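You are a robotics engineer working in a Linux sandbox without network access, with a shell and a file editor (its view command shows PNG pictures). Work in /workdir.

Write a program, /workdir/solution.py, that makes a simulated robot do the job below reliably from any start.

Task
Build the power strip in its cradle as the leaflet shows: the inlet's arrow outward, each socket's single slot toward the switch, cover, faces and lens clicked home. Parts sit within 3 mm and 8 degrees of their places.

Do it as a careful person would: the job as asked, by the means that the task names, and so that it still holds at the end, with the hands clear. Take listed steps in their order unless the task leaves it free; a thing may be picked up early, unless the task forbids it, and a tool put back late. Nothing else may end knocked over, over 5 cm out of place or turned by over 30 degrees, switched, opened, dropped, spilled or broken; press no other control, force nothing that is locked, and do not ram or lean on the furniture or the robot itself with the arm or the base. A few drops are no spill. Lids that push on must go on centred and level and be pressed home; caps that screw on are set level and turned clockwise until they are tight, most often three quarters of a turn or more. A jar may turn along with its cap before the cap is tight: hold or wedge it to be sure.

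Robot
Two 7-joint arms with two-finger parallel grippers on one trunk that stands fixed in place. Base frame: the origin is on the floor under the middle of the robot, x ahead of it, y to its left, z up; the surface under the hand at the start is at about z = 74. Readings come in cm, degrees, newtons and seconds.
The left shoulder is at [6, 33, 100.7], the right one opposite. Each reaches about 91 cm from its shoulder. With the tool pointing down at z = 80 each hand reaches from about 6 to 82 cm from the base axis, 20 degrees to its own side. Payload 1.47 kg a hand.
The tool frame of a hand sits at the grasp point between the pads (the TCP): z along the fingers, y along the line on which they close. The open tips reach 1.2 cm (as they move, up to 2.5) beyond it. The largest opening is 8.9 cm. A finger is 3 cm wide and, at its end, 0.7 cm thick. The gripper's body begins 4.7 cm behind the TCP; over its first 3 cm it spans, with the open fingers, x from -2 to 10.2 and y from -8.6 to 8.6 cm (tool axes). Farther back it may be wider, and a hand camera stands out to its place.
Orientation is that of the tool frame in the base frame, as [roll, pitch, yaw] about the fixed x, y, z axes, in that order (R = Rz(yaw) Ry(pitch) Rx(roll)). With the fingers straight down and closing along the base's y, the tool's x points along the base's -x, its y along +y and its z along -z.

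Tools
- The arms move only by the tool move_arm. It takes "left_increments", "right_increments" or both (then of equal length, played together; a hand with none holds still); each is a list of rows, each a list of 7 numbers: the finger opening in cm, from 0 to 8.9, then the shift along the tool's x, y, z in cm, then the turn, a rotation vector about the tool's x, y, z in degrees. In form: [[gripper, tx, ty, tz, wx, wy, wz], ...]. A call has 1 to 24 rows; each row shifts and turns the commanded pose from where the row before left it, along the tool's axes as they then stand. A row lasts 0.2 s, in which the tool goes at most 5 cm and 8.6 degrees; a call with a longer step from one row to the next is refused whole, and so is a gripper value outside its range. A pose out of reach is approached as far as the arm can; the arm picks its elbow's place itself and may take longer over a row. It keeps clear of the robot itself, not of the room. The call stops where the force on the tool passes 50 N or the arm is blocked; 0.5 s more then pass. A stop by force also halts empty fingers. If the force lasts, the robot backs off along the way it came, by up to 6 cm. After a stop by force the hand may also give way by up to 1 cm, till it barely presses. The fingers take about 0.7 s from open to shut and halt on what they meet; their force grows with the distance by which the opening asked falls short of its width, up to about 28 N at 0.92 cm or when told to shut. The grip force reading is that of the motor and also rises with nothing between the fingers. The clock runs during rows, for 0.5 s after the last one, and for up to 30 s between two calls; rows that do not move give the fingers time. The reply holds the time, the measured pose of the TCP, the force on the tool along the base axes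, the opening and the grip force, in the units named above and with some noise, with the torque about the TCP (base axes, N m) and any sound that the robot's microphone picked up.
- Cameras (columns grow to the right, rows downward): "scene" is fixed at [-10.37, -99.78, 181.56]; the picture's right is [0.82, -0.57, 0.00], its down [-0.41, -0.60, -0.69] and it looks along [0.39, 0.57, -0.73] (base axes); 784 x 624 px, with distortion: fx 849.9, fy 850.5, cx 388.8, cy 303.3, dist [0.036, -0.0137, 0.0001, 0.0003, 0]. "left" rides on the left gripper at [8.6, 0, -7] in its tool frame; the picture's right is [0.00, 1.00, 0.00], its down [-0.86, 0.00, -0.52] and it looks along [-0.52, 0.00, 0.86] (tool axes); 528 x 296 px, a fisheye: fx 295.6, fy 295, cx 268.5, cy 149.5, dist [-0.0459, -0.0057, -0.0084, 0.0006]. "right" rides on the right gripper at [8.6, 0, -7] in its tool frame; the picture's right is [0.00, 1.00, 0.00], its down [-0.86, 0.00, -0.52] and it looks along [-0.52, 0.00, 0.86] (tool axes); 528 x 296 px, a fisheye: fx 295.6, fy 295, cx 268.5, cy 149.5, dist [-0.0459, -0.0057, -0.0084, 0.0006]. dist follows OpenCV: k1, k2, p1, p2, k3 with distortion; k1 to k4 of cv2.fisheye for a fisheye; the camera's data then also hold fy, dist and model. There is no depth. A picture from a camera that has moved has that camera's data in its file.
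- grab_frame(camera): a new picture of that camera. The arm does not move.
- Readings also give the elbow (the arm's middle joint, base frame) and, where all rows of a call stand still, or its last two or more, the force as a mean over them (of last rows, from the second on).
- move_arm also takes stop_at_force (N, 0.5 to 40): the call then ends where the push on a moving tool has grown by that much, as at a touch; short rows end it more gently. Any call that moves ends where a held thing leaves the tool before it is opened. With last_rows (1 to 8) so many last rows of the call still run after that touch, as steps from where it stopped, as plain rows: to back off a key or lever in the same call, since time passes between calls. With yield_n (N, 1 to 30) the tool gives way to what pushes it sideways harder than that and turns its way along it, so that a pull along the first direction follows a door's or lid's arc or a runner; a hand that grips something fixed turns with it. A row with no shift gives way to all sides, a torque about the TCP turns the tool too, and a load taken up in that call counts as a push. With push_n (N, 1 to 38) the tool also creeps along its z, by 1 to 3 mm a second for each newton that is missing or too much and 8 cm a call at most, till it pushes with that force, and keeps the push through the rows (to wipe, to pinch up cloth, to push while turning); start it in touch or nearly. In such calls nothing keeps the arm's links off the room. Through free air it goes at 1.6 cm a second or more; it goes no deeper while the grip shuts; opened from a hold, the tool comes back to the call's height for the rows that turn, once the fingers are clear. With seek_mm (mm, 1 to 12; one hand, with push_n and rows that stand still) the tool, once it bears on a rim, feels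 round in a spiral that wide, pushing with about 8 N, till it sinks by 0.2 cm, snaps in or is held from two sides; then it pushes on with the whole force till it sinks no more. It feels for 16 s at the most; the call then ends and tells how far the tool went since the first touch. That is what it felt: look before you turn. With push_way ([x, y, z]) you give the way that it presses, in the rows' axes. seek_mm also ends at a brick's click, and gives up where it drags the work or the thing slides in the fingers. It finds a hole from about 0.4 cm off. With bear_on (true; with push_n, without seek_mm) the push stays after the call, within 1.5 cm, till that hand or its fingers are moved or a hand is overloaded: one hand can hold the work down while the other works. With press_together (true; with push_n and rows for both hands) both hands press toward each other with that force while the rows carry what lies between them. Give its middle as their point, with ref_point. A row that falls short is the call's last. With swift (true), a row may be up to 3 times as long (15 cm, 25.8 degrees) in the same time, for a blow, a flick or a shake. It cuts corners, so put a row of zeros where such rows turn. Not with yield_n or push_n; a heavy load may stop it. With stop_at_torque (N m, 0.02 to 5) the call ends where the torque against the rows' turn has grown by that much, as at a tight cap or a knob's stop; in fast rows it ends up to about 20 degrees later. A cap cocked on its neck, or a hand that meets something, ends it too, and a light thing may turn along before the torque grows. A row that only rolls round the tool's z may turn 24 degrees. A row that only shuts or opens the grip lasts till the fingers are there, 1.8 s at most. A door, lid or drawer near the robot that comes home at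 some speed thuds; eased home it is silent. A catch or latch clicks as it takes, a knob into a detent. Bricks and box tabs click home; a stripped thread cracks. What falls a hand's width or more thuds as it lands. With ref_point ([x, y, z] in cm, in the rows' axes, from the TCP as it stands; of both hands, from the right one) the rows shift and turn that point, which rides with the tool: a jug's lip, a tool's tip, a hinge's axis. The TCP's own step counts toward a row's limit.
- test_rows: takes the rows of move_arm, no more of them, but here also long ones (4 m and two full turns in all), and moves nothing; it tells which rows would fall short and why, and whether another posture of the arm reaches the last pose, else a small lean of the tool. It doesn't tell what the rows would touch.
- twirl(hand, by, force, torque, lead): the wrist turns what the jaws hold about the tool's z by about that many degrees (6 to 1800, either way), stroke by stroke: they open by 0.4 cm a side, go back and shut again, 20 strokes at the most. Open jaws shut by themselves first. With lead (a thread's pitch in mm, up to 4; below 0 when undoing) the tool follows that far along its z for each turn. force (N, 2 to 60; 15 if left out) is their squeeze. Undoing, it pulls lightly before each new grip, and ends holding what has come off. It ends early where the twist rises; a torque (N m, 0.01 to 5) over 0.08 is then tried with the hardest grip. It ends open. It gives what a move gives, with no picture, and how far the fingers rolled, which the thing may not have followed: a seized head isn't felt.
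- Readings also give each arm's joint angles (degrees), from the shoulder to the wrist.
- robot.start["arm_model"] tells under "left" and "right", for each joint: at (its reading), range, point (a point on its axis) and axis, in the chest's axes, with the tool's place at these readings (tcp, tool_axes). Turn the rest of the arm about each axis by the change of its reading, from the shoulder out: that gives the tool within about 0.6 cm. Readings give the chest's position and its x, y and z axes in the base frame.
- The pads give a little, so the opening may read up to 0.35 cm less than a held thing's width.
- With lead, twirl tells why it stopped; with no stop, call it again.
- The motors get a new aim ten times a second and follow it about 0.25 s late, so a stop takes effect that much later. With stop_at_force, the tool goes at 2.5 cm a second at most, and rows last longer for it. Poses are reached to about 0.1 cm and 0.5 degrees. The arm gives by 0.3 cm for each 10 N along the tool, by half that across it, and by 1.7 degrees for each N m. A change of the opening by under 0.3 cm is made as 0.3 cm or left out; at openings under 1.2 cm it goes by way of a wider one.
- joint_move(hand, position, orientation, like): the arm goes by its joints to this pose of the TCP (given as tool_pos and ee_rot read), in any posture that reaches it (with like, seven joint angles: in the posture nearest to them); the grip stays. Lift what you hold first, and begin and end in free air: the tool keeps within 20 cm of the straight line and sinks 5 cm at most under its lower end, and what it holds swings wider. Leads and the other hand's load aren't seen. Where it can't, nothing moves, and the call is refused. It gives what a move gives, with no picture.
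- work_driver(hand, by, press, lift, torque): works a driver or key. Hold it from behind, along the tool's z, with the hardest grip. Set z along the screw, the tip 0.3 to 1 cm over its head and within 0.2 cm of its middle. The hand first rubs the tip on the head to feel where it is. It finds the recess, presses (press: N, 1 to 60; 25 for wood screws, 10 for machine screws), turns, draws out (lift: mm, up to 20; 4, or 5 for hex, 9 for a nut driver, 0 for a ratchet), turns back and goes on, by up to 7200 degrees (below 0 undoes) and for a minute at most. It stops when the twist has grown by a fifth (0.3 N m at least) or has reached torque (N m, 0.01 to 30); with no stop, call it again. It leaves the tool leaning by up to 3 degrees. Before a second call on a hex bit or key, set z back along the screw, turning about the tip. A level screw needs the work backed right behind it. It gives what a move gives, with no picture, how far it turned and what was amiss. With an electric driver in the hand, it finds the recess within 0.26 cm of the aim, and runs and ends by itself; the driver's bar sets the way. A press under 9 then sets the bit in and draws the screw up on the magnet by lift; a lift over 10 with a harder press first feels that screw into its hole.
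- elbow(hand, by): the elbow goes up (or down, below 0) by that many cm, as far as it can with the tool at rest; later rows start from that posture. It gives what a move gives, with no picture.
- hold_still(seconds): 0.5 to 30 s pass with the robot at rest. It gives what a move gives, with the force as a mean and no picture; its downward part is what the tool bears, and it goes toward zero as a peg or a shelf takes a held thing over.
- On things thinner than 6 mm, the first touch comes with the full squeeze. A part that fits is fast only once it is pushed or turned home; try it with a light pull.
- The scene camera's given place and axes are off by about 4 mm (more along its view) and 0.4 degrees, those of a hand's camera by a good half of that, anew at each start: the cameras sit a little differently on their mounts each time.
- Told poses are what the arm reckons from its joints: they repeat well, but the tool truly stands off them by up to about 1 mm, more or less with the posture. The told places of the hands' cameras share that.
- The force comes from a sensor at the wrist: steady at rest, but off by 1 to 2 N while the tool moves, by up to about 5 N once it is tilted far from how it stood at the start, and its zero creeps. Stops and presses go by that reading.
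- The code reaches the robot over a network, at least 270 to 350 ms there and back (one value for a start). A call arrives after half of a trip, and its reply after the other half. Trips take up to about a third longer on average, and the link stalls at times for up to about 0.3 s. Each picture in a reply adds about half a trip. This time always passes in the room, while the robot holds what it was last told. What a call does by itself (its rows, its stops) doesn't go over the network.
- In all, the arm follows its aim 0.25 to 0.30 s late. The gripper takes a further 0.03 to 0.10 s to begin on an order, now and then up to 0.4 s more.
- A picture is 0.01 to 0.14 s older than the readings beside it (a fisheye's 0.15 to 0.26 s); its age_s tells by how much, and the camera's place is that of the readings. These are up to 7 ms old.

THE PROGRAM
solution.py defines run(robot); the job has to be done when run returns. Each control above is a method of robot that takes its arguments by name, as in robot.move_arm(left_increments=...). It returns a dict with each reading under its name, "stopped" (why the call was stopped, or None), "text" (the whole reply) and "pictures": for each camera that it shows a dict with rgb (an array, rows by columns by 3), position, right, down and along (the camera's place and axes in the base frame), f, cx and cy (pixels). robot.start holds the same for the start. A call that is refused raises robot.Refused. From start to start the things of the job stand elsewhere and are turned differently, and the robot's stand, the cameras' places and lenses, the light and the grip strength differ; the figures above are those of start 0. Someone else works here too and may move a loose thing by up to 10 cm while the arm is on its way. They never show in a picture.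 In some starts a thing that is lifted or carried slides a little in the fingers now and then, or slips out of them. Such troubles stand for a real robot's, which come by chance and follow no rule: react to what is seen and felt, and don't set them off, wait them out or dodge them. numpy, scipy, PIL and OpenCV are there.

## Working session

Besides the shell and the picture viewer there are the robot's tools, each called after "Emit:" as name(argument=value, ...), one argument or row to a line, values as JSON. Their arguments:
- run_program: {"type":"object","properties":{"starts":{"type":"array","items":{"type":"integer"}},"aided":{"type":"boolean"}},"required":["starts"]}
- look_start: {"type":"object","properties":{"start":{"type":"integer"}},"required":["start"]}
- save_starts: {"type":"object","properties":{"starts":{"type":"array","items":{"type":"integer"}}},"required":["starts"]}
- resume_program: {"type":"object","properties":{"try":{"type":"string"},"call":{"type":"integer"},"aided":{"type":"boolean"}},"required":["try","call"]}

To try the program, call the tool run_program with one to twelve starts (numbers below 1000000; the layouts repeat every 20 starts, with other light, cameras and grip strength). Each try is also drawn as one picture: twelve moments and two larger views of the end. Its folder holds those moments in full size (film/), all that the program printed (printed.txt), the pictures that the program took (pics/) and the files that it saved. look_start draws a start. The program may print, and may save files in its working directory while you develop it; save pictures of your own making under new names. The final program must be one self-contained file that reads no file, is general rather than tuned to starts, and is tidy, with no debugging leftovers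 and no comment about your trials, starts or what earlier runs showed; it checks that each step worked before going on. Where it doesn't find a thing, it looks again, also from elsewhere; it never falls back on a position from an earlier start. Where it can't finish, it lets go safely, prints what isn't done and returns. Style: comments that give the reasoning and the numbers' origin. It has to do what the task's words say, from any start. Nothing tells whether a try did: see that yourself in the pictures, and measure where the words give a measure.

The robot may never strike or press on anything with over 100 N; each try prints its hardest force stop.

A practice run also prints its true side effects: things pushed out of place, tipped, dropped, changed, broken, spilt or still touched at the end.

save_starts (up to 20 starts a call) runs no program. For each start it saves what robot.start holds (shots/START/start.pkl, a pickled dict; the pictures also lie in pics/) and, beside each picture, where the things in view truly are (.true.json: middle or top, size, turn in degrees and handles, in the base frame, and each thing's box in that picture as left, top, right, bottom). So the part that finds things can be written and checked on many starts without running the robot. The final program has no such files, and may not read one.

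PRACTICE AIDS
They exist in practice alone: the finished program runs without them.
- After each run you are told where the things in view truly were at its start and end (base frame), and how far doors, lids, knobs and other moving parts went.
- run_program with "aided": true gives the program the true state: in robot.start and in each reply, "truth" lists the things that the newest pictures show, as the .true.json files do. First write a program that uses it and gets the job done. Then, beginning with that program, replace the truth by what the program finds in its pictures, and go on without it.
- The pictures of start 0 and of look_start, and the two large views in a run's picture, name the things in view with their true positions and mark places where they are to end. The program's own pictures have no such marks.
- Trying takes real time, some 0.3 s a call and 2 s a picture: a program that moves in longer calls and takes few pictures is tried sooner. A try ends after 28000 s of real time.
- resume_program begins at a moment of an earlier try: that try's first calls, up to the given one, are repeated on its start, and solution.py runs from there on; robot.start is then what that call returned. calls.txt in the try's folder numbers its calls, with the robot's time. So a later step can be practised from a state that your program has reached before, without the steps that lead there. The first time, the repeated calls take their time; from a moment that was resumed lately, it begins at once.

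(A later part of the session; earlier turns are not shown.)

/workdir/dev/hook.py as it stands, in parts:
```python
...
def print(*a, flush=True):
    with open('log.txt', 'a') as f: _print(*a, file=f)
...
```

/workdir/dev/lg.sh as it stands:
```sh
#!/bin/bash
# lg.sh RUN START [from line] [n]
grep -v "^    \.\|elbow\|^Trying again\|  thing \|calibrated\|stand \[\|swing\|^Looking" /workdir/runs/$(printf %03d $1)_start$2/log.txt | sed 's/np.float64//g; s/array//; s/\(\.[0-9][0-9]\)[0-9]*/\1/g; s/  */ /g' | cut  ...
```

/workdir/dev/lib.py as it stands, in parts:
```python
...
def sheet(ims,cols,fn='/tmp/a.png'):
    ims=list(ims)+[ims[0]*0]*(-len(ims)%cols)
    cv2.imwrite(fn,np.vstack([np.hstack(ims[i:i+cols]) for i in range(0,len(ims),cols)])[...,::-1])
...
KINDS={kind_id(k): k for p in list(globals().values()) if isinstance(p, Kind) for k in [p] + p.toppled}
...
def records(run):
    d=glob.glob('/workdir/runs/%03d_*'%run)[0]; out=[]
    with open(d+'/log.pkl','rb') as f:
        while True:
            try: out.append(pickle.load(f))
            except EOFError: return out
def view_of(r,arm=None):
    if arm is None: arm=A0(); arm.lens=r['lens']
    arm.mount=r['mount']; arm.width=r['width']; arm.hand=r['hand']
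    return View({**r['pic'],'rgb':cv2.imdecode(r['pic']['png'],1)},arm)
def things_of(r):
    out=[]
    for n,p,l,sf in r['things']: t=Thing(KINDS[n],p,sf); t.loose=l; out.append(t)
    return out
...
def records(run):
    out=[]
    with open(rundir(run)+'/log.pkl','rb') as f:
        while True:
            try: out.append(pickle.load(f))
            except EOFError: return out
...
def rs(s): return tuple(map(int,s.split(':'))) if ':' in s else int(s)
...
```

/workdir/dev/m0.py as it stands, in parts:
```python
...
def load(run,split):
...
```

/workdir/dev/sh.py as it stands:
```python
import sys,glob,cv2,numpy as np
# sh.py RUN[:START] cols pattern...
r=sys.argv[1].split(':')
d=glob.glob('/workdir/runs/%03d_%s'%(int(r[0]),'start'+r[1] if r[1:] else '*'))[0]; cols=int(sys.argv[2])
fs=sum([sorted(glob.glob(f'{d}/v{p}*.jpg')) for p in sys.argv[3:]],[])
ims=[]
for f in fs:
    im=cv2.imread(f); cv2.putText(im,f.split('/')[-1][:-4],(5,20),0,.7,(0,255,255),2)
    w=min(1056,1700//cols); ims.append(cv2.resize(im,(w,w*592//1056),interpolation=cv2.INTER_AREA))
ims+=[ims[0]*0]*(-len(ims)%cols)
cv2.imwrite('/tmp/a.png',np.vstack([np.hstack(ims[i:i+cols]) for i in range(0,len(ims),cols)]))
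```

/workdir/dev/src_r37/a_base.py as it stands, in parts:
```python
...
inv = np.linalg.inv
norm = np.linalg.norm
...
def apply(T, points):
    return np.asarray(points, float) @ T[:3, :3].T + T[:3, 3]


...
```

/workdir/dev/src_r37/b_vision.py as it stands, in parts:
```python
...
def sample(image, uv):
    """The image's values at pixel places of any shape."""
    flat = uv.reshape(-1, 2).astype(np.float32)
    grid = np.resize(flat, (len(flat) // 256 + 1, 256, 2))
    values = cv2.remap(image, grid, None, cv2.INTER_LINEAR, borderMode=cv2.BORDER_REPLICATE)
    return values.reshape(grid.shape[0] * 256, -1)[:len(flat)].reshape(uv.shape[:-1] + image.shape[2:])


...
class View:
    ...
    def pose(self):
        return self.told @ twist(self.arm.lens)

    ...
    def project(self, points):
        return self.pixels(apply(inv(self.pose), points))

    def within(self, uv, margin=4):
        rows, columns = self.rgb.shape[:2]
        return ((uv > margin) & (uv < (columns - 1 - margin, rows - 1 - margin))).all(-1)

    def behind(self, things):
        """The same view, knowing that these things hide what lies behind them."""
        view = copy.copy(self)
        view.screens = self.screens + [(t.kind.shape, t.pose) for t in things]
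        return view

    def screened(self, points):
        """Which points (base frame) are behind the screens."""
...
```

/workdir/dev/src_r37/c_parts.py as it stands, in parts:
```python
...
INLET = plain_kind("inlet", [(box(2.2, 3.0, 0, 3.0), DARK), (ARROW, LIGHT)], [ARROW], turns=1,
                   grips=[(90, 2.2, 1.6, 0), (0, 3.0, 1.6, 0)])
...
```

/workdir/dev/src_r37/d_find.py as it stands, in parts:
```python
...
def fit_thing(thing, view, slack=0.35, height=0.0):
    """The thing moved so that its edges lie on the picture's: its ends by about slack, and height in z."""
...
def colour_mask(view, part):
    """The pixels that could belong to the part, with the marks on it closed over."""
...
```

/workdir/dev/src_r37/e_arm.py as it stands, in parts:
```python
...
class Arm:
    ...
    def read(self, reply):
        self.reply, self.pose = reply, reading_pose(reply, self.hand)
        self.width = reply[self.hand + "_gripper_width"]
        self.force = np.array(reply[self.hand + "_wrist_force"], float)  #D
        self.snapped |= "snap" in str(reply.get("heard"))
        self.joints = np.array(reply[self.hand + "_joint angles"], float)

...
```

```bash
cd /workdir; cp final_v1.py solution.py; rm -rf dev/src_r37; cp -r src dev/src_r37; for s in 0 7; do echo == $s; dev/lg.sh 37 $s 1 900 | tail -22 | cut -c1-130; done
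```

```text
== 0
[261] TROUBLE no hand can get at the toppled rail 
[283] stray (([ 51.36, -23.63, 74.22]), (101.03), (630.93), [(0.76)])
[283] TROUBLE no hand can get at the toppled rail 
[305] stray (([ 51.37, -23.62, 74.24]), (98.45), (559.79), [(0.75)])
[305] TROUBLE no hand can get at the toppled rail 
[327] stray (([ 51.37, -23.62, 74.24]), (97.98), (561.04), [(0.75)])
[327] TROUBLE no hand can get at the toppled rail 
[349] stray (([ 51.35, -23.63, 74.22]), (98.96), (581.06), [(0.76)])
[349] TROUBLE no hand can get at the toppled rail 
[350] Traceback (most recent call last):
 File "solution.py", line 2270, in run
 action()
 ~~~~~~^^
 File "solution.py", line 2257, in build
 self.attempt(self.fit_part, *STEPS[self.done])
 ~~~~~~~~~~~~^^^^^^^^^^^^^^^^^^^^^^^^^^^^^^^^^^
 File "solution.py", line 2243, in attempt
 raise Trouble(trouble) from None
<run_path>.Trouble: no hand can get at the toppled rail

Stopped: no hand can get at the toppled rail
Not done: rail (1), inlet (1), switch (1), resistor (1), contact block (4), shutter (4), cover (1), socket face (4), lens (1)
== 7
[288] TROUBLE no hand can get at the toppled rail 
[310] stray (([36.07, -8.37, 74.1 ]), (87.52), (572.17), [(0.64)])
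[310] TROUBLE no hand can get at the toppled rail 
[331] stray (([36.02, -8.32, 74.19]), (88.59), (622.14), [(0.64)])
[331] TROUBLE no hand can get at the toppled rail 
[353] stray (([36.02, -8.36, 74.17]), (94.01), (592.99), [(0.64)])
[353] TROUBLE no hand can get at the toppled rail 
[376] stray (([36.04, -8.36, 74.19]), (94.53), (604.62), [(0.67)])
[376] TROUBLE no hand can get at the toppled rail 
[377] Traceback (most recent call last):
 File "solution.py", line 2270, in run
 action()
 ~~~~~~^^
 File "solution.py", line 2257, in build
 self.attempt(self.fit_part, *STEPS[self.done])
 ~~~~~~~~~~~~^^^^^^^^^^^^^^^^^^^^^^^^^^^^^^^^^^
 File "solution.py", line 2243, in attempt
 raise Trouble(trouble) from None
<run_path>.Trouble: no hand can get at the toppled rail

Stopped: no hand can get at the toppled rail
Not done: rail (1), inlet (1), switch (1), resistor (1), contact block (4), shutter (4), cover (1), socket face (4), lens (1)
```

```bash
cd /workdir && dev/lg.sh 37 5 1 40 | cut -c1-140
```

```text
[23] gone resistor [47.28 26.3 74.5 ] ((-3.11), (-0.91), (0.53), (1.0), (0.66))
[23] gone shutter [48.24 35.06 74.62] ((-1.88), (-0.40), (0.52), (1.0), (0.68))
[23] gone shutter [28.65 27.81 74.62] ((-2.04), (-0.41), (0.49), (1.0), (0.71))
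[26] level right 0.05 [ 0.2 -0.1 -0.1]
[75] STATE step 0 time 168.2
[75] PLAN shell insert right [29.75 -7.03 74.98] yaw -92.08 lean -0.0 5.6 7.4 [41.77 -3.34 74.8 ]
[78] close shell [29.72 -7.01 74.98] -92.03 0.79
[80] bottom [ 0.02 -0.03 -0. ] 0.08 0.74
[81] held 5.6 [ 0.05 0.05 -0. -0.3 0.1 -0.06]
[83] DROPPED shell 2 [41.86 -3.3 80.95]
[83] TROUBLE the shell slipped out of the fingers over its seat
[86] strip [0.02 0.03 0.02] 0.94
[86] after [ 3.08 -0.08 0.23 -0.02 -0.21 -0.04] 3.09 0.11
[86] TROUBLE the shell is not home 
[111] stray (([33.85, -5.69, 74.91]), (0.35), (3009.37), [(0.69)])
[111] TROUBLE no hand can get at the shell 
[133] stray (([33.83, -5.67, 74.9 ]), (0.15), (3019.04), [(0.69)])
[133] TROUBLE no hand can get at the shell 
[155] stray (([33.85, -5.68, 74.92]), (0.27), (3040.30), [(0.70)])
[155] TROUBLE no hand can get at the shell 
[178] stray (([33.84, -5.67, 74.9 ]), (0.18), (3026.60), [(0.69)])
[178] TROUBLE no hand can get at the shell 
[200] stray (([33.84, -5.68, 74.9 ]), (0.19), (3105.24), [(0.70)])
[200] TROUBLE no hand can get at the shell 
[223] stray (([33.84, -5.68, 74.87]), (0.25), (3084.44), [(0.70)])
[223] TROUBLE no hand can get at the shell 
[244] stray (([33.83, -5.66, 74.87]), (0.31), (3090.58), [(0.70)])
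[244] TROUBLE no hand can get at the shell 
[245] Traceback (most recent call last):
 File "solution.py", line 2270, in run
 action()
 ~~~~~~^^
 File "solution.py", line 2257, in build
 self.attempt(self.fit_part, *STEPS[self.done])
 ~~~~~~~~~~~~^^^^^^^^^^^^^^^^^^^^^^^^^^^^^^^^^^
 File "solution.py", line 2243, in attempt
 raise Trouble(trouble) from None
<run_path>.Trouble: no hand can get at the shell

Stopped: no hand can get at the shell
```

```bash
cd /workdir && dev/lg.sh 37 16 1 900 | sed -n '/STATE step 3/,$p' | head -40 | cut -c1-135; echo; dev/lg.sh 37 19 1 2000 | sed -n '/STATE step 14/,$p' | grep -v "load\|strip" | head -36 | cut -c1-135
```

```text
[265] STATE step 3 time 679.2
[265] PLAN inlet insert left [ 33.81 -26.77 75.52] yaw 122.89 lean -0.0 2.2 4.0 [51.81 -4.17 75.07]
[268] close inlet [ 33.74 -26.8 75.52] -147.35 0.83
[270] bottom [-0.03 0.01 -0. ] 0.4 0.72
[271] held 2.21 [-0.09 -0.01 0.07 -0.3 -0.2 -0.05]
[274] TROUBLE the inlet slipped out of the fingers 
[305] stray (([52.68, -6.85, 77.31]), (18.67), (43.08), [(0.21)])
[396] stray (([51.83, -7.1 , 76.9 ]), (83.90), (162.42), [(0.40)])
[413] stray (([ 60.7 , -22.74, 78.28]), (89.16), (114.36), [(0.11)])
[413] TROUBLE no inlet was found 
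[455] stray (([52.44, -6.6 , 77.32]), (69.19), (8.38), [(0.21)])
[549] stray None
[566] stray (([ 60.62, -22.76, 78.32]), (91.30), (45.96), [(0.12)])
[566] TROUBLE no inlet was found 
[609] stray (([51.81, -7.15, 76.95]), (85.74), (188.45), [(0.41)])
[702] stray (([52.74, -7.26, 77.27]), (163.52), (26.25), [(0.30)])
[719] stray (([ 60.7 , -22.74, 78.26]), (90.27), (100.78), [(0.12)])
[719] TROUBLE no inlet was found 
[761] stray (([51.98, -7.1 , 76.78]), (80.86), (94.35), [(0.35)])
[853] stray (([52.58, -7.38, 77.12]), (179.29), (-54.40), [(0.20)])
[870] stray (([ 60.68, -22.73, 78.28]), (88.68), (89.18), [(0.11)])
[870] TROUBLE no inlet was found 
[912] stray (([52.72, -7.18, 76.84]), (79.29), (107.82), [(0.32)])
[1006] stray None
[1023] stray (([ 60.16, -32.45, 78.2 ]), (90.89), (23.29), [(0.13)])
[1023] TROUBLE no inlet was found 
[1066] stray (([51.88, -7.07, 76.77]), (92.63), (110.06), [(0.39)])
[1083] TROUBLE the right hand was stopped: the arm fell short 
[1102] TROUBLE the right hand was stopped: the arm fell short 
[1103] Traceback (most recent call last):
 File "solution.py", line 2270, in run
 action()
 ~~~~~~^^
 File "solution.py", line 2257, in build
 self.attempt(self.fit_part, *STEPS[self.done])
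 ~~~~~~~~~~~~^^^^^^^^^^^^^^^^^^^^^^^^^^^^^^^^^^
 File "solution.py", line 2243, in attempt
 raise Trouble(trouble) from None
<run_path>.Trouble: the right hand was stopped: the arm fell short


[574] STATE step 14 time 1417.4
[574] PLAN cover insert right [ 62.83 -12.91 75.61] yaw -91.21 lean -0.0 5.6 7.4 [ 51.84 -13.44 75.91]
[576] close cover [ 62.79 -12.86 75.61] -91.27 0.92
[578] bottom [0.02 0.01 0. ] 0.05 0.77
[579] held 5.61 [0.02 0.03 0.15 0. 0.1 0.33]
[581] DROPPED cover 2 [ 51.97 -13.46 81.05]
[581] TROUBLE the cover slipped out of the fingers over its seat
[584] after [-3.34 0.74 -0.24 0.98 -0.22 0.13] 3.44 0.63
[584] TROUBLE the cover is not home 
[600] stray (([ 62.89, -13.03, 75.54]), (0.10), (1700.28), [(0.81)])
[600] PLAN cover insert right [ 62.89 -13.03 75.61] yaw -92.81 lean -0.0 5.6 7.4 [ 51.84 -13.44 75.91]
[602] close cover [ 62.87 -12.98 75.61] -92.88 0.93
[604] bottom [0.04 0.05 0. ] 0.03 0.76
[605] held 5.61 [ 0.05 0.08 -0.07 -0.2 0. 0.15]
[610] touch cover [0.03 0.14 0.68] [0.25 0.21 0.14] [-1.1 1.1 -0.3]
[611] pressed cover [ 0. -0.02 0.65] [0.35 0.2 0.04] [-1.8 -0.2 2.5]
[614] touch cover [0.02 0.18 0.68] [ 0.52 0.1 -0.09] [-0.9 1.7 0.2]
[615] pressed cover [0.05 0.06 0.67] [ 0.12 0.3 -0.09] [-1.4 0.5 0.6]
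[618] touch cover [-0.03 0.07 0.66] [ 0.02 0.39 -0.09] [-1.1 -1. 0.3]
[619] pressed cover [0.01 0. 0.65] [ 0.02 0.39 -0.09] [-1.9 -1.1 1.3]
[622] touch cover [0. 0.08 0.69] [ 0.54 0.08 -0.11] [-0.6 2.1 0.2]
[623] pressed cover [0.02 0.04 0.69] [ 0.34 0.18 -0.21] [-0.3 1. 0.5]
[626] touch cover [0.01 0.12 0.64] [ 0.23 0.38 -0.1 ] [-1.4 0.3 0. ]
[627] pressed cover [ 0.03 -0.05 0.64] [ 0.43 0.57 -0.2 ] [-1.8 -0.3 1. ]
[630] touch cover [-0.02 0.16 0.67] [0.12 0.17 0.01] [ 0.4 0.8 -0.3]
[631] pressed cover [ 0.08 -0.02 0.66] [ 0.22 0.27 -0.09] [-1.5 -0.3 1.4]
[634] touch cover [-0.01 0.18 0.73] [ 1.02 0.05 -0. ] [-1.4 1.9 0.3]
[635] pressed cover [0.02 0.05 0.59] [ 0.72 0.05 -0. ] [-0.6 -0.3 0.3]
[638] touch cover [ 0.08 -0.03 0.67] [-0.18 0.34 -0.1 ] [-0.6 -1. 0.3]
[639] pressed cover [0.03 0. 0.66] [-0.08 0.34 -0.1 ] [-1.4 -1.4 0.9]
[642] touch cover [-0.04 0.15 0.69] [ 0.63 -0.07 -0.08] [-1. 1.4 0.5]
[643] pressed cover [0.06 0.04 0.67] [ 0.33 0.33 -0.18] [-2.1 -0.1 1.5]
[646] touch cover [0.03 0.15 0.74] [ 0.67 -0.07 0.02] [-0.2 1.2 -0.5]
[647] pressed cover [0.04 0.07 0.69] [ 0.27 0.22 -0.09] [-1.3 0.2 1.2]
[650] touch cover [0.04 0.06 0.64] [0.01 0.22 0. ] [-1.1 -0.7 0.1]
[651] pressed cover [-0.02 0.01 0.63] [ 0.01 0.22 -0.1 ] [-1.9 -1.2 0.8]
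```

```bash
cd /workdir && dev/lg.sh 37 19 1 2000 | sed -n '/STATE step 5/,/STATE step 6/p' | head -30 | cut -c1-135; dev/lg.sh 37 19 1 2000 | sed -n '/STATE step 6/,/STATE step 14/p' | grep TROUBLE
```

```text
[305] STATE step 5 time 785.1
[305] PLAN resistor insert left [67.51 6.76 74.56] yaw -122.83 lean -0.0 1.0 2.8 [51.85 -6.64 75.96]
[307] close resistor [67.52 6.75 74.56] 147.41 0.87
[309] bottom [-0.05 0.04 0. ] 0.68 0.02
[309] TROUBLE the resistor is not between the fingers 
[310] PLAN resistor insert left [67.52 6.75 74.56] yaw -122.59 lean -0.0 1.0 2.8 [51.85 -6.64 75.96]
[313] gone resistor [67.52 6.75 74.56] ((-2.55), (-1.0), (1.0), (1.0), (1.0))
[313] PLAN resistor insert left [62.43 13.32 74.56] yaw -115.69 lean -0.0 1.0 2.8 [51.85 -6.64 75.96]
[315] close resistor [62.44 13.35 74.56] 153.74 0.8
[317] bottom [ 0.02 0.02 -0. ] -0.06 0.78
[318] held 1.01 [ 0.01 0.07 -0.06 0.3 0. -0.08]
[322] load [ 0. -0. 0. -0. 0.02 -0. 0.07] 0.67 [-0.08 -0. 0.09 -0. 0.53 -0. 0. ] 0.7 across 0.0
[322] strip [-0.07 -0.1 0. ] 0.63
[323] touch resistor [ 0.04 -0.02 0.02] [-0.2 -0.12 -0.01] [ 0.8 0.1 -0.3]
[323] seated resistor left [ 0.04 0.02 -0.02 -0.2 0.12 0.01] [0. 0.] -90.0
[327] strip [-0.06 -0.08 -0.03] 0.66
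[327] after [-0.07 0. -0.01 1.33 0.18 0.25] 0.08 0.78
[327] STATE step 6 time 830.4
[364] TROUBLE the contact block slipped out of the fingers 
[522] TROUBLE the shutter slipped out of the fingers 
```

```bash
cd /workdir && ls runs/037_start16 | grep "^v\(29\|30\)" | tr '\n' ' '; python3 dev/sh.py 37:16 3 $(ls runs/037_start16 | grep "^v\(29\|30\)._stray" | sed 's/^v//; s/.jpg//'); grep -n "^    \.\(108[0-3]\|110[0-2]\)\|^\[108.\] elbow\|^\[110.\] elbow" runs/037_start16/log.txt | cut -c1-220; cat dev/w1.py; ls dev/cases | wc -l
```

```text
v305_stray.jpg v307_note.jpg v309_note.jpg 854:    .1080 r 12  [ 30.16 -26.53  93.49] off [-0.02  0.28 -0.06 -0.   -0.2  -0.1 ] F [ 0.  -0.4 -0.5] w 8.89 J [  5. 141. -51.]  
855:    .1082 r 14  [66.72  6.29 90.7 ] off [-3.98 -3.73  0.33  0.16  2.4  -4.72] F [-0.6 -1.3 -0.7] w 8.89 J [  19.   28. -103.]  
856:    .1083 r 13  [ 30.1  -26.52  93.46] off [-0.06  0.01 -0.03  0.21 -0.17 -0.15] F [-0.2 -0.4 -0.7] w 8.89 J [  6. 141. -51.]  
867:    .1101 r 15  [50.27 -1.6  91.67] off [-1.46 -1.16  0.12  0.23 -0.84 30.91] F [-0.1 -0.4 -0.6] w 8.89 J [  5.  24. -72.]  
868:    .1102 r 9  [48.15 -3.97 91.7 ] off [-0.03  0.05  0.01  0.   -0.2   0.  ] F [-0.5 -1.  -0.2] w 8.89 J [  13.  104. -100.]  
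883:[1105] elbow [  37.9   -5.1  -65.7  104.1  175.2  -78.1 -174.4] [ 0.    0.   -0.03] None
# gather the stray cases: one file each
exec(open('/workdir/dev/lib.py').read())
import os
os.makedirs('/workdir/dev/cases',exist_ok=True)
TRUE={v.name:k for k,v in NAMES.items()}
for run in map(int,sys.argv[1:]):
  for d in sorted(glob.glob('/workdir/runs/%03d_start*/log.pkl'%run)):
    s=int(d.split('start')[1].split('/')[0]); R=records((run,s)); last=[]
    for call,g in itertools.groupby([r for r in R if r['tag']=='stray'],lambda r:r['call']):
        V=list(g); part=V[0]['kind']; things=V[0]['things']
        tr=[(np.array(u['centre']),u['yaw'],u['tilt']) for r in R if call-14<r['call']<=call for u in r['truth'] or [] if u['name']==TRUE.get(part) or part=='lens' and 'lens' in u['name']][::-1]
        known=[apply(p,KINDS[n].middle) for n,p,_,_ in things if KINDS[n].part.name==part]
        tr=[t for t in tr if all(norm(t[0]-k)>.6 for k in known)]
        if tr and norm((tr[0][0]-V[0]['where'])[:2])>22: tr=[]
        key=(part,tr and tuple(tr[0][0].round()))
        if last.count(key)>=2: continue
        last.append(key)
        c=dict(id='%d:%d:%d'%(run,s,call),part=part,views=V,things=things,truth=tr and tr[0],centre=V[0]['where'])
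        pickle.dump([c],open('/workdir/dev/cases/%s_%s.pkl'%(c['id'].replace(':','_'),part.split()[-1]),'wb'))
75
```

View /tmp/a.png

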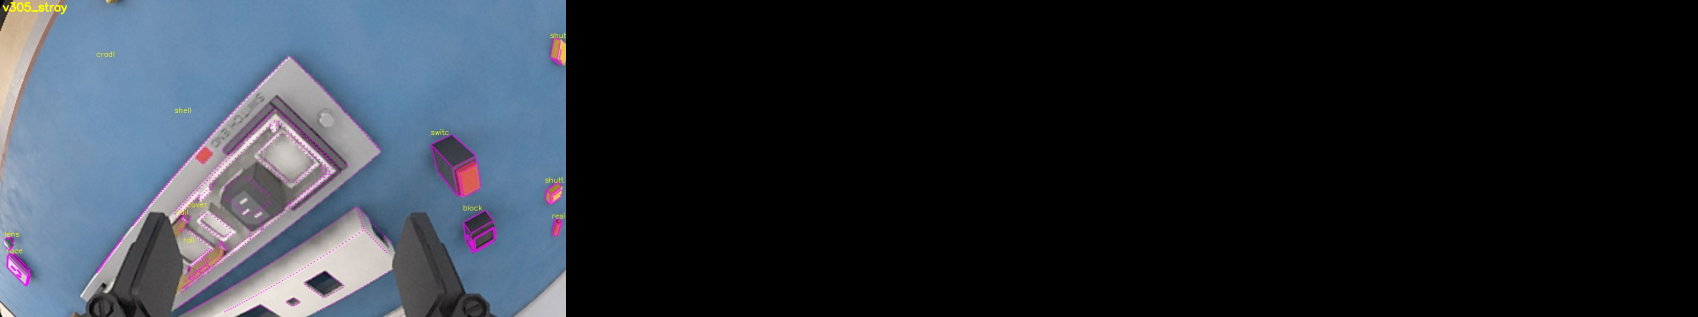

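```bash
cd /workdir && grep -c "TROUBLE.*fell short" runs/0[23]*/log.txt | grep -v ":0" | tr '\n' ' '; grep -l "fell short" runs/031*/printed.txt; grep -h -B2 "TROUBLE.*fell short" runs/0{29,32,33,34,35,36,37}*/log.txt | grep "^    \." | awk '{print}' | cut -c1-170 | head -20; python3 dev/w1.py 37 >/dev/null; ls dev/cases | grep -v "rail\|shell\|cover" | tr '\n' ' '; OMP_NUM_THREADS=1 python3 dev/w3.py "37.*(inlet|block|shutter)" | cut -c1-220
```

```text
runs/020_start17/log.txt:1 runs/024_start10/log.txt:1 runs/025_start16/log.txt:1 runs/029_start9/log.txt:6 runs/036_start11/log.txt:1 runs/037_start16/log.txt:2 runs/031_start40/printed.txt
runs/031_start46/printed.txt
    .219 r 13  [ 46.71 -26.27  83.47] off [-0.21 -0.13 -0.01  0.21  0.01 -0.06] F [ 0.1 -0.7  0.1] w 4.79 J [-80. 132.  61.]  
    .223 r 13  [ 46.75 -26.35  83.23] off [ 0.04 -0.08 -0.24  0.31 -0.09  0.24] F [ 0.1 -0.7  0.3] w 4.79 J [-81. 132.  60.]  
    .247 r 12  [ 46.89 -21.06  83.48] off [-0.06 -0.07 -0.03  0.4   0.1  -0.07] F [-0.3 -0.3  0.1] w 4.76 J [-82. 130.  67.]  {'stops so far': '1, the hardest at 50 N'}
    .251 r 12  [ 46.87 -21.06  83.42] off [-0.02  0.   -0.06  0.1   0.1  -0.07] F [-0.3 -0.8  0. ] w 4.76 J [-82. 130.  67.]  {'stops so far': '1, the hardest at 50 N'}
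    .255 r 22  [ 46.7  -21.1   83.29] off [-0.17 -0.04 -0.13  0.5   0.3   0.03] F [ 0.  -0.8 -0.1] w 4.76 J [-87. 131.  63.]  {'stops so far': '1, the hardest at 50 N'}
    .259 r 22  [ 46.68 -21.13  83.24] off [-0.02 -0.03 -0.05  0.3   0.1   0.23] F [-0.4 -0.9  0. ] w 4.76 J [-87. 131.  63.]  {'stops so far': '1, the hardest at 50 N'}
    .148 r 2  [49.8  -6.09 79.44] off [-0.08  0.   -1.39  0.   -0.1  -0.  ] F [-0.2  0.2  0. ] w 0.0 J [ -8. 118. 117.]  
    .1082 r 14  [66.72  6.29 90.7 ] off [-3.98 -3.73  0.33  0.16  2.4  -4.72] F [-0.6 -1.3 -0.7] w 8.89 J [  19.   28. -103.]  
    .1083 r 13  [ 30.1  -26.52  93.46] off [-0.06  0.01 -0.03  0.21 -0.17 -0.15] F [-0.2 -0.4 -0.7] w 8.89 J [  6. 141. -51.]  
    .1101 r 15  [50.27 -1.6  91.67] off [-1.46 -1.16  0.12  0.23 -0.84 30.91] F [-0.1 -0.4 -0.6] w 8.89 J [  5.  24. -72.]  
    .1102 r 9  [48.15 -3.97 91.7 ] off [-0.03  0.05  0.01  0.   -0.2   0.  ] F [-0.5 -1.  -0.2] w 8.89 J [  13.  104. -100.]  
37_16_305_inlet.pkl 37_16_396_inlet.pkl 37:16:305 inlet (71.0, 90) | None err [ 1.2  0.  -0.5] yaw 178 tilt 93 sc 136 own 0.22 | next 122 err [ 1.2  0.2 -0.5] yaw 180 tilt 92 38s
37:16:396 inlet (71.0, 90) | None err [ 0.   0.1 -0.1] yaw 80 tilt 84 sc 162 own 0.41 | next 110 err [ 1.2  0.2 -0.5] yaw 175 tilt 83 39s
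```

```bash
cd /workdir && cat > dev/x5.py <<'E'
exec(open('/workdir/dev/lib.py').read())
c=pickle.load(open(glob.glob('/workdir/dev/cases/'+sys.argv[1]+'*')[0],'rb'))[0]; part=KINDS[c['part']]
ims=[];ms=[]
for r in c['views']:
    v=view_of(r); u=v.project(c['truth'][0]).astype(int)
    def crop(im): return cv2.resize(cv2.getRectSubPix(im,(90,90),tuple(map(float,u))),None,fx=3,fy=3,interpolation=cv2.INTER_CUBIC)
    ims.append(crop(v.rgb)); ms.append(crop(np.dstack([colour_mask(v,part)*255]*3).astype(np.uint8)))
sheet(ims+ms,len(ims))
E
python3 dev/x5.py 37_16_305
```

```text
(no output)
```

View /tmp/a.png

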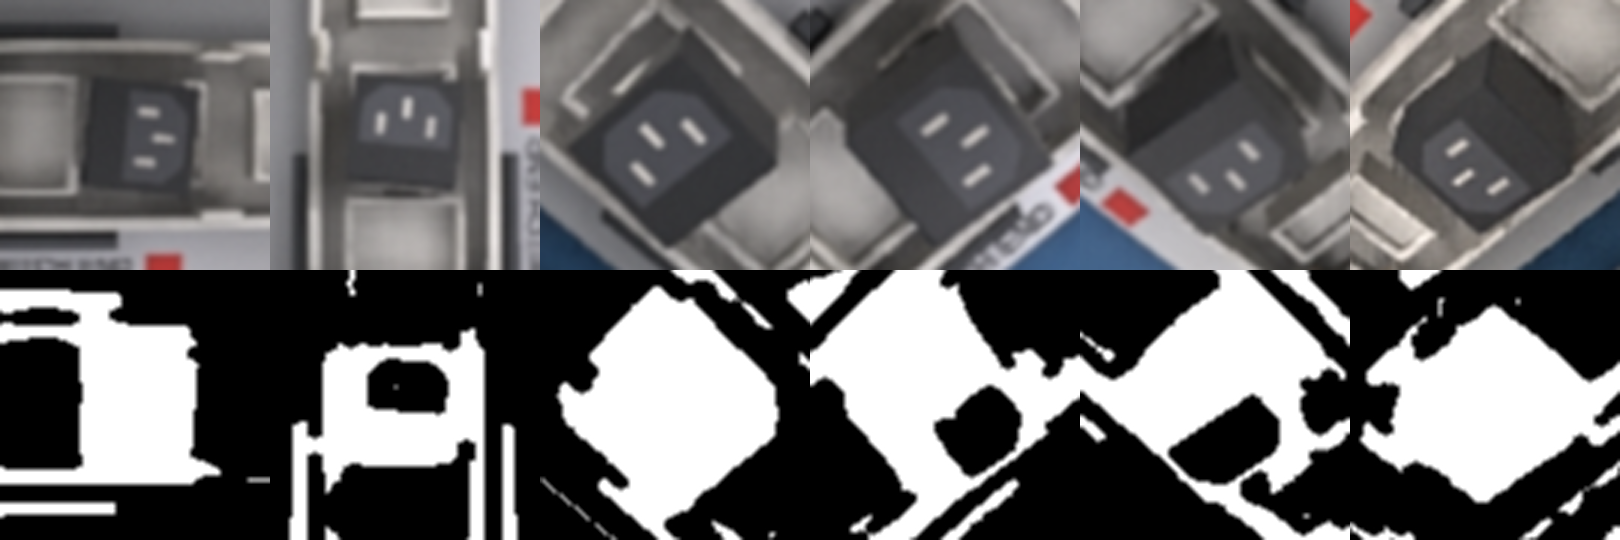

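```bash
cd /workdir && cat > dev/x6.py <<'E'
exec(open('/workdir/dev/lib.py').read())
# rectified front faces of upright inlets
ims=[]
for run in [(37,s) for s in (1,2,3,4,6,10,13,19)]+[(36,s) for s in (8,9,10,11,12,14,15)]:
    try: R=records(run)
    except Exception: continue
    for r in R:
        if r['tag'] in('close','bottom','after') and r['things'] and r['things'][0][0]=='inlet':
            v=view_of(r); t=things_of(r)[0]; e=apply(inv(t.pose),v.pose[:3,3])
            if e[0]<-5:
                Y,Z=np.meshgrid(np.arange(-2,2,.0125),np.arange(3.5,-.5,-.0125))
                im=sample(v.rgb,v.project(apply(t.pose,np.dstack([0*Y-1.1,Y,Z])))).astype(np.float32); im=(255*(im/255)**.6).astype(np.uint8)
                im[::40,::4]=(255,0,0); im[::4,::40]=(255,0,0); ims.append(im)
    if len(ims)>=10: break
print(len(ims)); sheet(ims[:10],5)
E
python3 dev/x6.py
```

```text
0Traceback (most recent call last):
  File "/workdir/dev/x6.py", line 15, in <module>
    print(len(ims)); sheet(ims[:10],5)
                     ~~~~~^^^^^^^^^^^^
  File "<string>", line 19, in sheet
IndexError: list index out of range
```

View /tmp/a.png

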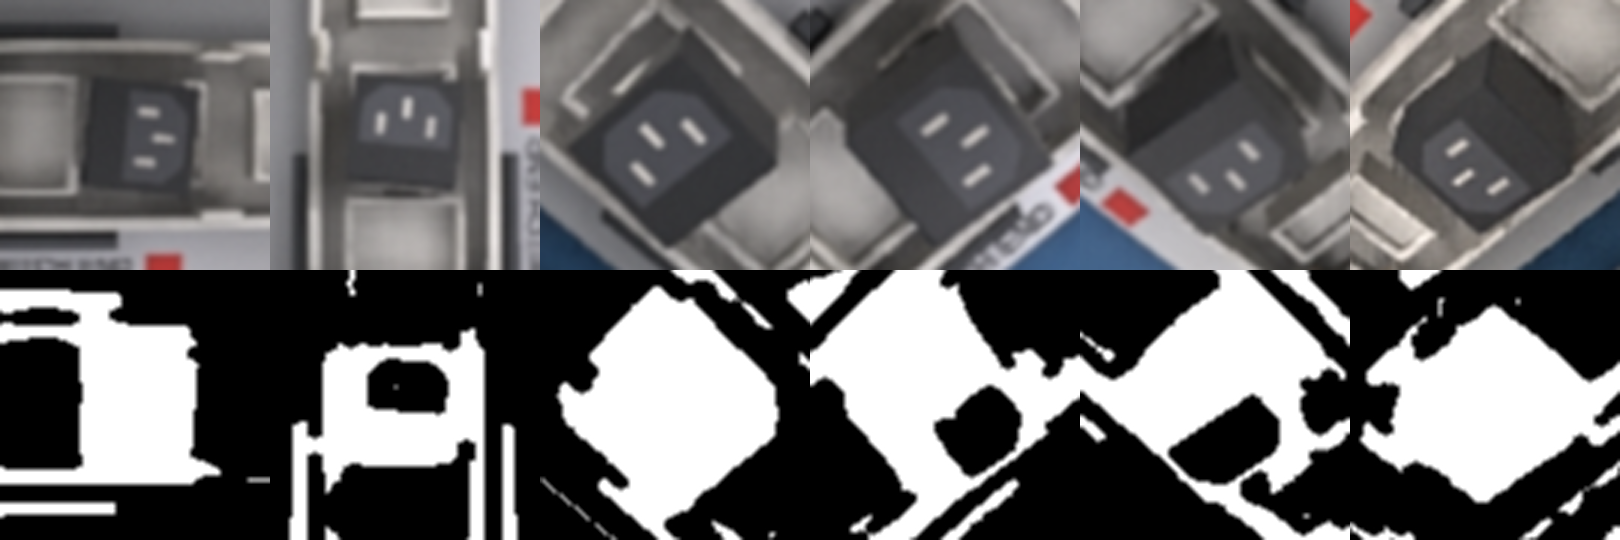

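```bash
cd /workdir && cat > dev/x6.py <<'E'
exec(open('/workdir/dev/lib.py').read())
C=[]
for run in [(37,s) for s in (1,2,3,4,6,10,13,19)]+[(36,s) for s in (8,9,10,11,12,14,15)]:
    try: R=records(run)
    except Exception: continue
    for r in R:
        for t in things_of(r):
            if t.kind is INLET:
                e=apply(inv(t.pose),np.array(r['pic']['position']))
                if e[0]<-5 and norm(e)<26: C.append((e[0]/norm(e)**2,r,t))
ims=[]
for _,r,t in sorted(C,key=lambda c:c[0]):
    v=view_of(r); P=apply(t.pose,INLET.shape.solids[0])
    if not v.within(v.project(P)).all() or v.screened(P).any(): continue
    t=fit_thing(t,v.behind(u for u in things_of(r) if u.kind is not INLET),.2)
    Y,Z=np.meshgrid(np.arange(-2,2,.0125),np.arange(3.5,-.5,-.0125))
    im=sample(v.rgb,v.project(apply(t.pose,np.dstack([0*Y-1.1,Y,Z])))).astype(np.float32); im=(255*(im/255)**.6).astype(np.uint8)
    im[::40,::4]=(255,0,0); im[::4,::40]=(255,0,0); ims.append(im)
    if len(ims)==10: break
print(len(ims)); sheet(ims,5)
E
python3 dev/x6.py
```

```text
7
```

View /tmp/a.png

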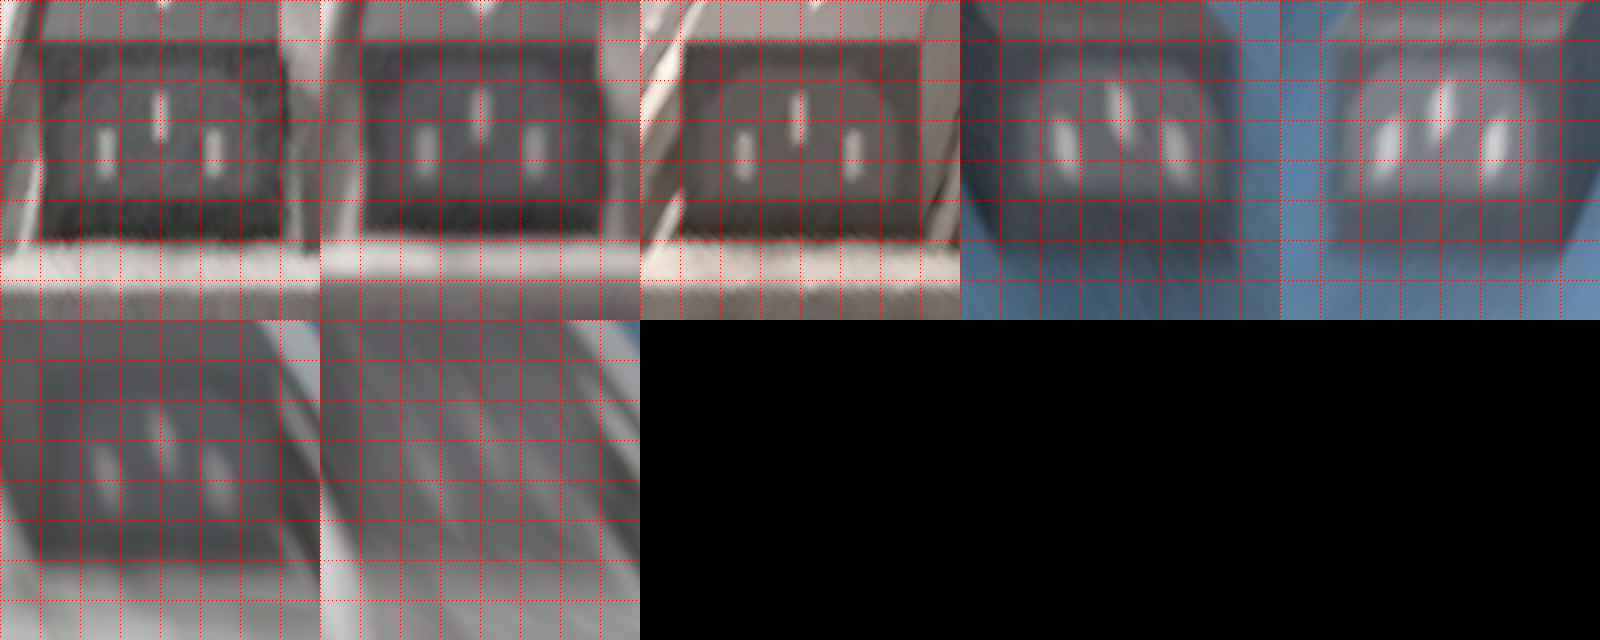

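```bash
cd /workdir && ls runs/037_start19 | grep "^v\(58\|59\|60\|66\|67\)" | tr '\n' ' '; cat > dev/x7.py <<'E'
exec(open('/workdir/dev/lib.py').read())
R=[r for r in records((37,19)) if 584<=r['call']<=600]
ims=[]
for r in R:
    v=view_of(r); u=v.project(np.array([51.85,-6.6,76.4]))
    if v.within(u): ims.append(cv2.resize(cv2.getRectSubPix(v.rgb,(130,130),tuple(map(float,u))),None,fx=3,fy=3,interpolation=cv2.INTER_CUBIC))
print([(u['name'],u['centre'],u['yaw'],u['tilt']) for u in R[-1]['truth'] if abs(u['centre'][0]-51.8)<3 and abs(u['centre'][1]+13)<17])
sheet(ims[:8],4)
E
python3 dev/x7.py
```

```text
v584_after.jpg v584_strip.jpg v585_trouble.jpg v587_note.jpg v600_found.jpg v600_stray.jpg v602_close.jpg v602_note.jpg v604_bottom.jpg v609_load.jpg v609_strip.jpg v661_setdown.jpg v667_note.jpg [('lower shell', [51.8, -13.5, 75.7], -90.0, 0), ('contact rail', [49.9, -18.5, 75.9], -90.0, 0), ('contact rail', [53.8, -18.5, 75.9], 90.0, 0), ('mains inlet', [51.9, 1.4, 76.7], -90.0, 64), ('rocker switch', [51.9, -3.3, 77.3], 90.0, 0), ('sleeved resistor', [51.8, -6.7, 76.4], 77.0, 90), ('contact block', [51.8, -16.0, 76.1], -90.0, 0), ('safety shutter', [51.8, -26.5, 77.5], -90.0, 0), ('contact block', [51.8, -26.5, 76.1], -90.0, 0), ('safety shutter', [51.8, -10.9, 77.5], -89.0, 0), ('contact block', [51.8, -10.9, 76.1], -90.0, 0), ('safety shutter', [51.8, -21.2, 77.5], 90.0, 0), ('contact block', [51.8, -21.2, 76.1], -90.0, 0), ('safety shutter', [51.9, -16.0, 77.5], -90.0, 0)]
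```

View /tmp/a.png

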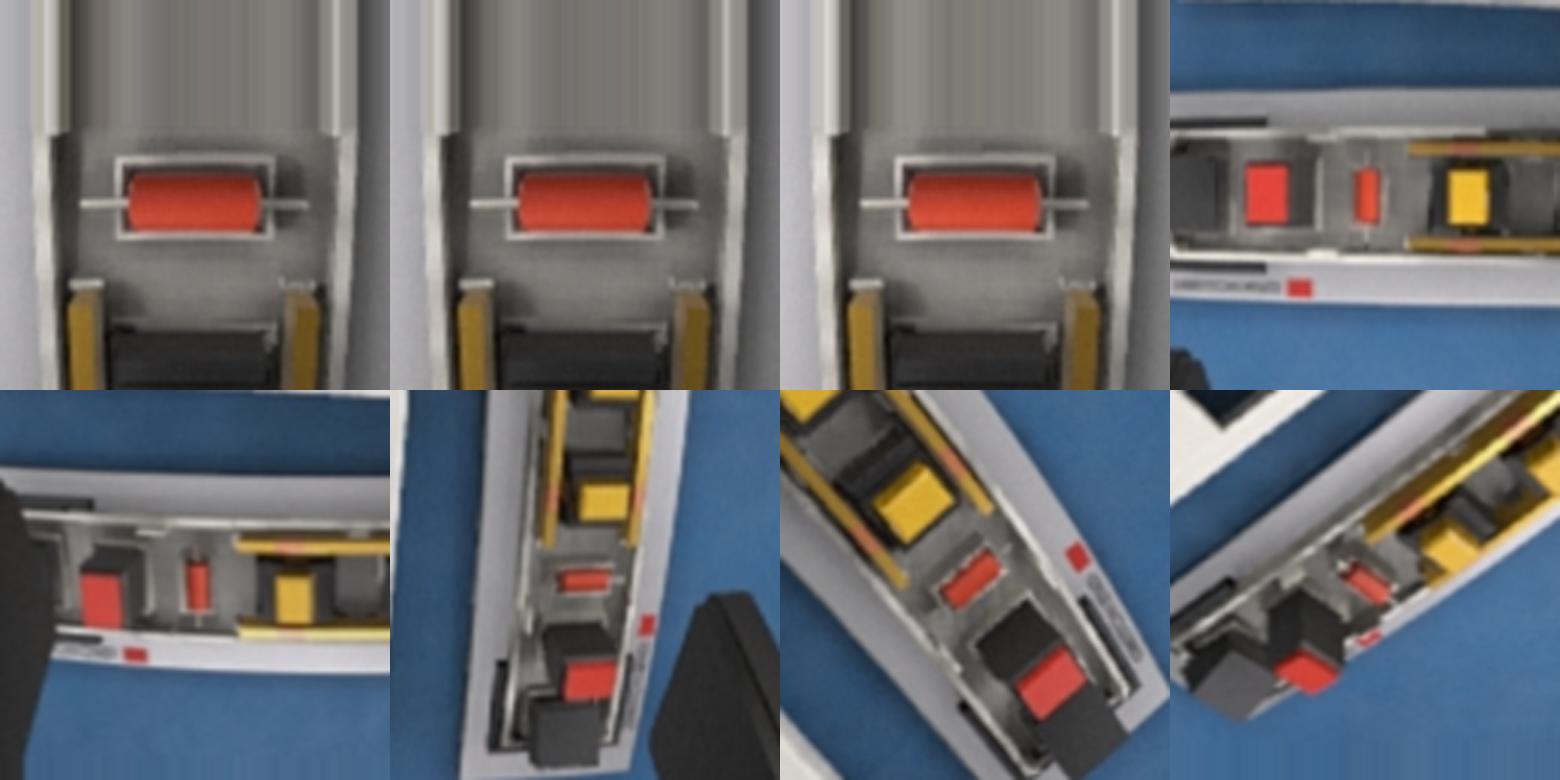

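```bash
cd /workdir && cat > dev/x8.py <<'E'
exec(open('/workdir/dev/lib.py').read())
last={}
for r in records(rs(sys.argv[1])):
    for u in r['truth'] or []:
        if u['name'] in sys.argv[2:]:
            k=(np.round(np.array(u['centre'])*2).tolist(),u['tilt']//5)
            if u['name'] not in last or norm(np.array(u['centre'])-last[u['name']]['centre'])>.25 or abs(u['tilt']-last[u['name']]['tilt'])>5: print(r['call'],r['tag'],u['name'],u['centre'],u['yaw'],u['tilt']); last[u['name']]=u
E
python3 dev/x8.py 37:19 'mains inlet' | head -20; dev/lg.sh 37 19 1 2000 | sed -n '/STATE step 14/,$p' | grep "TROUBLE\|pressed" | awk 'NR%6==0 || /TROUBLE/' | cut -c1-90 | head -30
```

```text
23 note mains inlet [43.3, 9.2, 75.5] 154.0 0
268 load mains inlet [51.8, 0.7, 78.5] -90.0 1
282 strip mains inlet [51.9, 0.7, 76.6] -90.0 0
299 load mains inlet [51.8, 1.5, 76.9] -90.0 35
305 strip mains inlet [51.8, 1.4, 76.7] -90.0 62
613 load mains inlet [51.9, 0.8, 76.6] -90.0 71
[581] TROUBLE the cover slipped out of the fingers over its seat
[584] TROUBLE the cover is not home 
[623] pressed cover [0.02 0.04 0.69] [ 0.34 0.18 -0.21] [-0.3 1. 0.5]
[647] pressed cover [0.04 0.07 0.69] [ 0.27 0.22 -0.09] [-1.3 0.2 1.2]
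[656] TROUBLE the cover does not go into its place 
[705] pressed cover [ 0.01 -0.01 0.65] [ 0.3 0.29 -0.15] [-2.8 -1. 2. ]
[729] pressed cover [0.03 0. 0.63] [-0.11 0.14 -0.23] [-2.5 -1.7 1.4]
[742] TROUBLE the cover does not go into its place 
[786] pressed cover [0.03 0.02 0.61] [-0.33 0.36 -0.09] [-2.6 -1.1 1.1]
[810] pressed cover [0.03 0.04 0.67] [ 0.34 0.04 -0.08] [-2.7 0.2 1.4]
[827] TROUBLE the cover does not go into its place 
[866] pressed cover [0.07 0.01 0.62] [ 0. -0. -0.07] [-2.2 0.1 1.3]
[890] pressed cover [0.09 0.06 0.64] [ 0.28 0.29 -0.09] [-2.4 -0.9 1.7]
[911] TROUBLE the cover does not go into its place 
[972] pressed cover [0.05 0.03 0.62] [-0.02 0.36 -0.21] [-2.6 -1.1 0.9]
[996] pressed cover [0.04 0.01 0.64] [-0.09 0.27 -0.13] [-2.4 -1.7 1.5]
[997] TROUBLE the cover does not go into its place 
[1055] pressed cover [0.05 0.03 0.61] [-0.07 0.26 -0.07] [-2.3 -1. 0.5]
[1079] pressed cover [0.05 0.02 0.67] [ 0.45 0. -0.13] [-2.7 -0.8 1.6]
[1084] TROUBLE the cover does not go into its place 
[1136] pressed cover [ 0.03 -0.01 0.64] [ 0.09 0.27 -0.13] [-2.9 -1.1 0.9]
[1160] pressed cover [0.13 0.07 0.76] [ 0.07 -0.06 -0.24] [-2.5 -1.7 -0.2]
[1169] TROUBLE the cover does not go into its place 
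```

```bash
cd /workdir && sed -n '/STATE step 4/,/STATE step 5/p' runs/037_start19/log.txt | sed 's/  */ /g' | cut -c1-175 | head -60; python3 dev/sh.py 37:19 3 $(ls runs/037_start19 | grep "^v\(28\|29\|30\)._\(load\|after\)" | sed 's/^v//; s/.jpg//')
```

```text
[286] STATE step 4 time 747.6
[286] PLAN switch insert left [42.69 21.9 76.26] yaw 126.22 lean -0.0 2.6 4.4 [51.86 -3.24 75.11]
 .287 l 18 [42.79 21.94 83.36] off [ 0.1 0.04 -0.1 -0.1 -0.2 -0.22] F [ 0.4 0. -0.6] w 4.41 J [ 16. 145. -38.] 
[288] close switch [42.67 21.91 76.26] 127.53 0.87
 .289 l 10 {'stop_at_force': 6.0} [42.68 21.9 78.79] off [ 0.01 -0.01 -0. -0.1 -0.2 -0.23] F [ 0.7 0.3 -0.3] w 4.41 J [ 16. 147. -34.] 
[290] bottom [-0.04 0.01 -0. ] -0.13 0.81
 .291 l 1 [42.68 21.89 78.82] off [ 0. -0.01 0.03 -0.1 -0.2 -0.23] F [ 0.5 0.4 -0.4] w 2.6 J [ 16. 147. -34.] 
[291] held 2.6 [-0.05 0.02 0.03 -0.1 -0.2 -0.1 ]
 .292 l 3 [42.66 21.88 85.83] off [-0.02 -0.02 0.01 -0.1 -0.2 -0.23] F [ 0.3 0.1 -0.6] w 2.6 J [ 16. 144. -38.] 
 .293 l 8 [51.76 -3.29 85.88] off [-0.1 0.01 0.06 -0.3 -0.1 -0.11] F [ 0.5 0.4 -1.1] w 2.6 J [ 26. 98. -42.] 
 .294 l 9 {'stop_at_force': 6.0} [51.86 -3.35 81.9 ] off [ 0. -0.05 0.03 -0.4 -0.2 -0.11] F [ 0.7 0.3 -0.7] w 2.6 J [ 24. 99. -41.] 
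[295] load [-0.03 -0.01 -0.01 0.04 -0.06 -0.01 -0.09] 0.68 [-0.08 -0.02 -0. 0.03 -0.84 -0.01 0. ] 0.77 across -0.06
[295] strip [-0.01 -0.02 0.07] 0.69
 .296 l 10 {'stop_at_force': 6.0} [51.87 -3.38 80.52] off [ 0.03 -0.03 1.46 -0.24 -0.24 -0.17] F [0.7 0.1 0. ] w 2.6 J [ 24. 99. -41.] stopped in row 8 (left hand): F 
[296] touch switch [ 0.03 -0.03 0.66] [-0.24 -0.24 -0.17] [0.7 0.1 0. ]
 .297 l 16 {'stop_at_force': 19.8} [51.87 -3.39 80.52] off [ 0. -0.01 2.54 -0.24 -0.24 -0.07] F [0.3 0.5 0. ] w 2.6 J [ 24. 99. -41.] stopped in row 8 (left hand): F 
[297] pressed switch [ 0. -0.01 0.66] [-0.24 -0.24 -0.07] [0.3 0.5 0. ]
 .298 l 2 [51.84 -3.34 81.88] off [ 0. 0.01 0.02 -0.34 -0.24 -0.17] F [ 0.6 0.4 -0.7] w 2.6 J [ 24. 99. -41.] 
[299] load [-0.03 -0.01 -0. -0.01 -0.29 -0.01 0.07] 0.74 [-0.01 -0. -0.04 0.06 -1.07 -0.02 -0. ] 0.78 across -0.04
[299] strip [-0.08 0.02 0.11] 0.67
 .300 l 10 {'stop_at_force': 6.0} [51.76 -3.31 80.36] off [-0. -0.08 1.3 0.05 -0.23 -0.11] F [ 0.6 0.2 -1.7] w 2.6 J [ 24. 100. -41.] stopped in row 8 (left hand): F 
[300] touch switch [-0. -0.08 0.5 ] [ 0.05 -0.23 -0.11] [ 0.6 0.2 -1.7]
 .301 l 21 {'stop_at_force': 33.0} [51.86 -3.38 79.91] off [ 0.1 -0.07 2.86 0.25 -0.24 -0.21] F [0.2 0.9 0.5] w 2.6 J [ 24. 99. -40.] stopped in row 16 (left hand): F 
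[301] pressed switch [ 0.1 -0.07 0.05] [ 0.25 -0.24 -0.21] [0.2 0.9 0.5]
[301] seated switch left [ 0.05 -0.1 -0.05 0.23 -0.25 0.21] [-0.1 0. ] -179.9
 .302 l 1 [51.77 -3.35 79.86] off [ 0.01 -0.04 -0.05 -0.15 -0.43 -0.2 ] F [ 0.5 0.3 -0.5] w 3.28 J [ 24. 100. -40.] 
 .303 l 2 [51.71 -3.29 83.87] off [-0.05 0.02 -0.04 -0.15 -0.23 -0.31] F [ 1. 0.4 -1. ] w 3.28 J [ 25. 99. -42.] 
 .304 l 1 [51.75 -3.29 83.85] off [ 0.04 0. -0.02 -0.15 -0.03 -0.31] F [ 0.7 -0.2 -0.5] w 8.88 J [ 25. 98. -42.] 
[305] strip [-0.07 -0.05 0.03] 0.61
[305] after [ 0.07 -0.09 0.03 -0.81 -1.51 -0.18] 0.13 0.79
[305] STATE step 5 time 785.1
```

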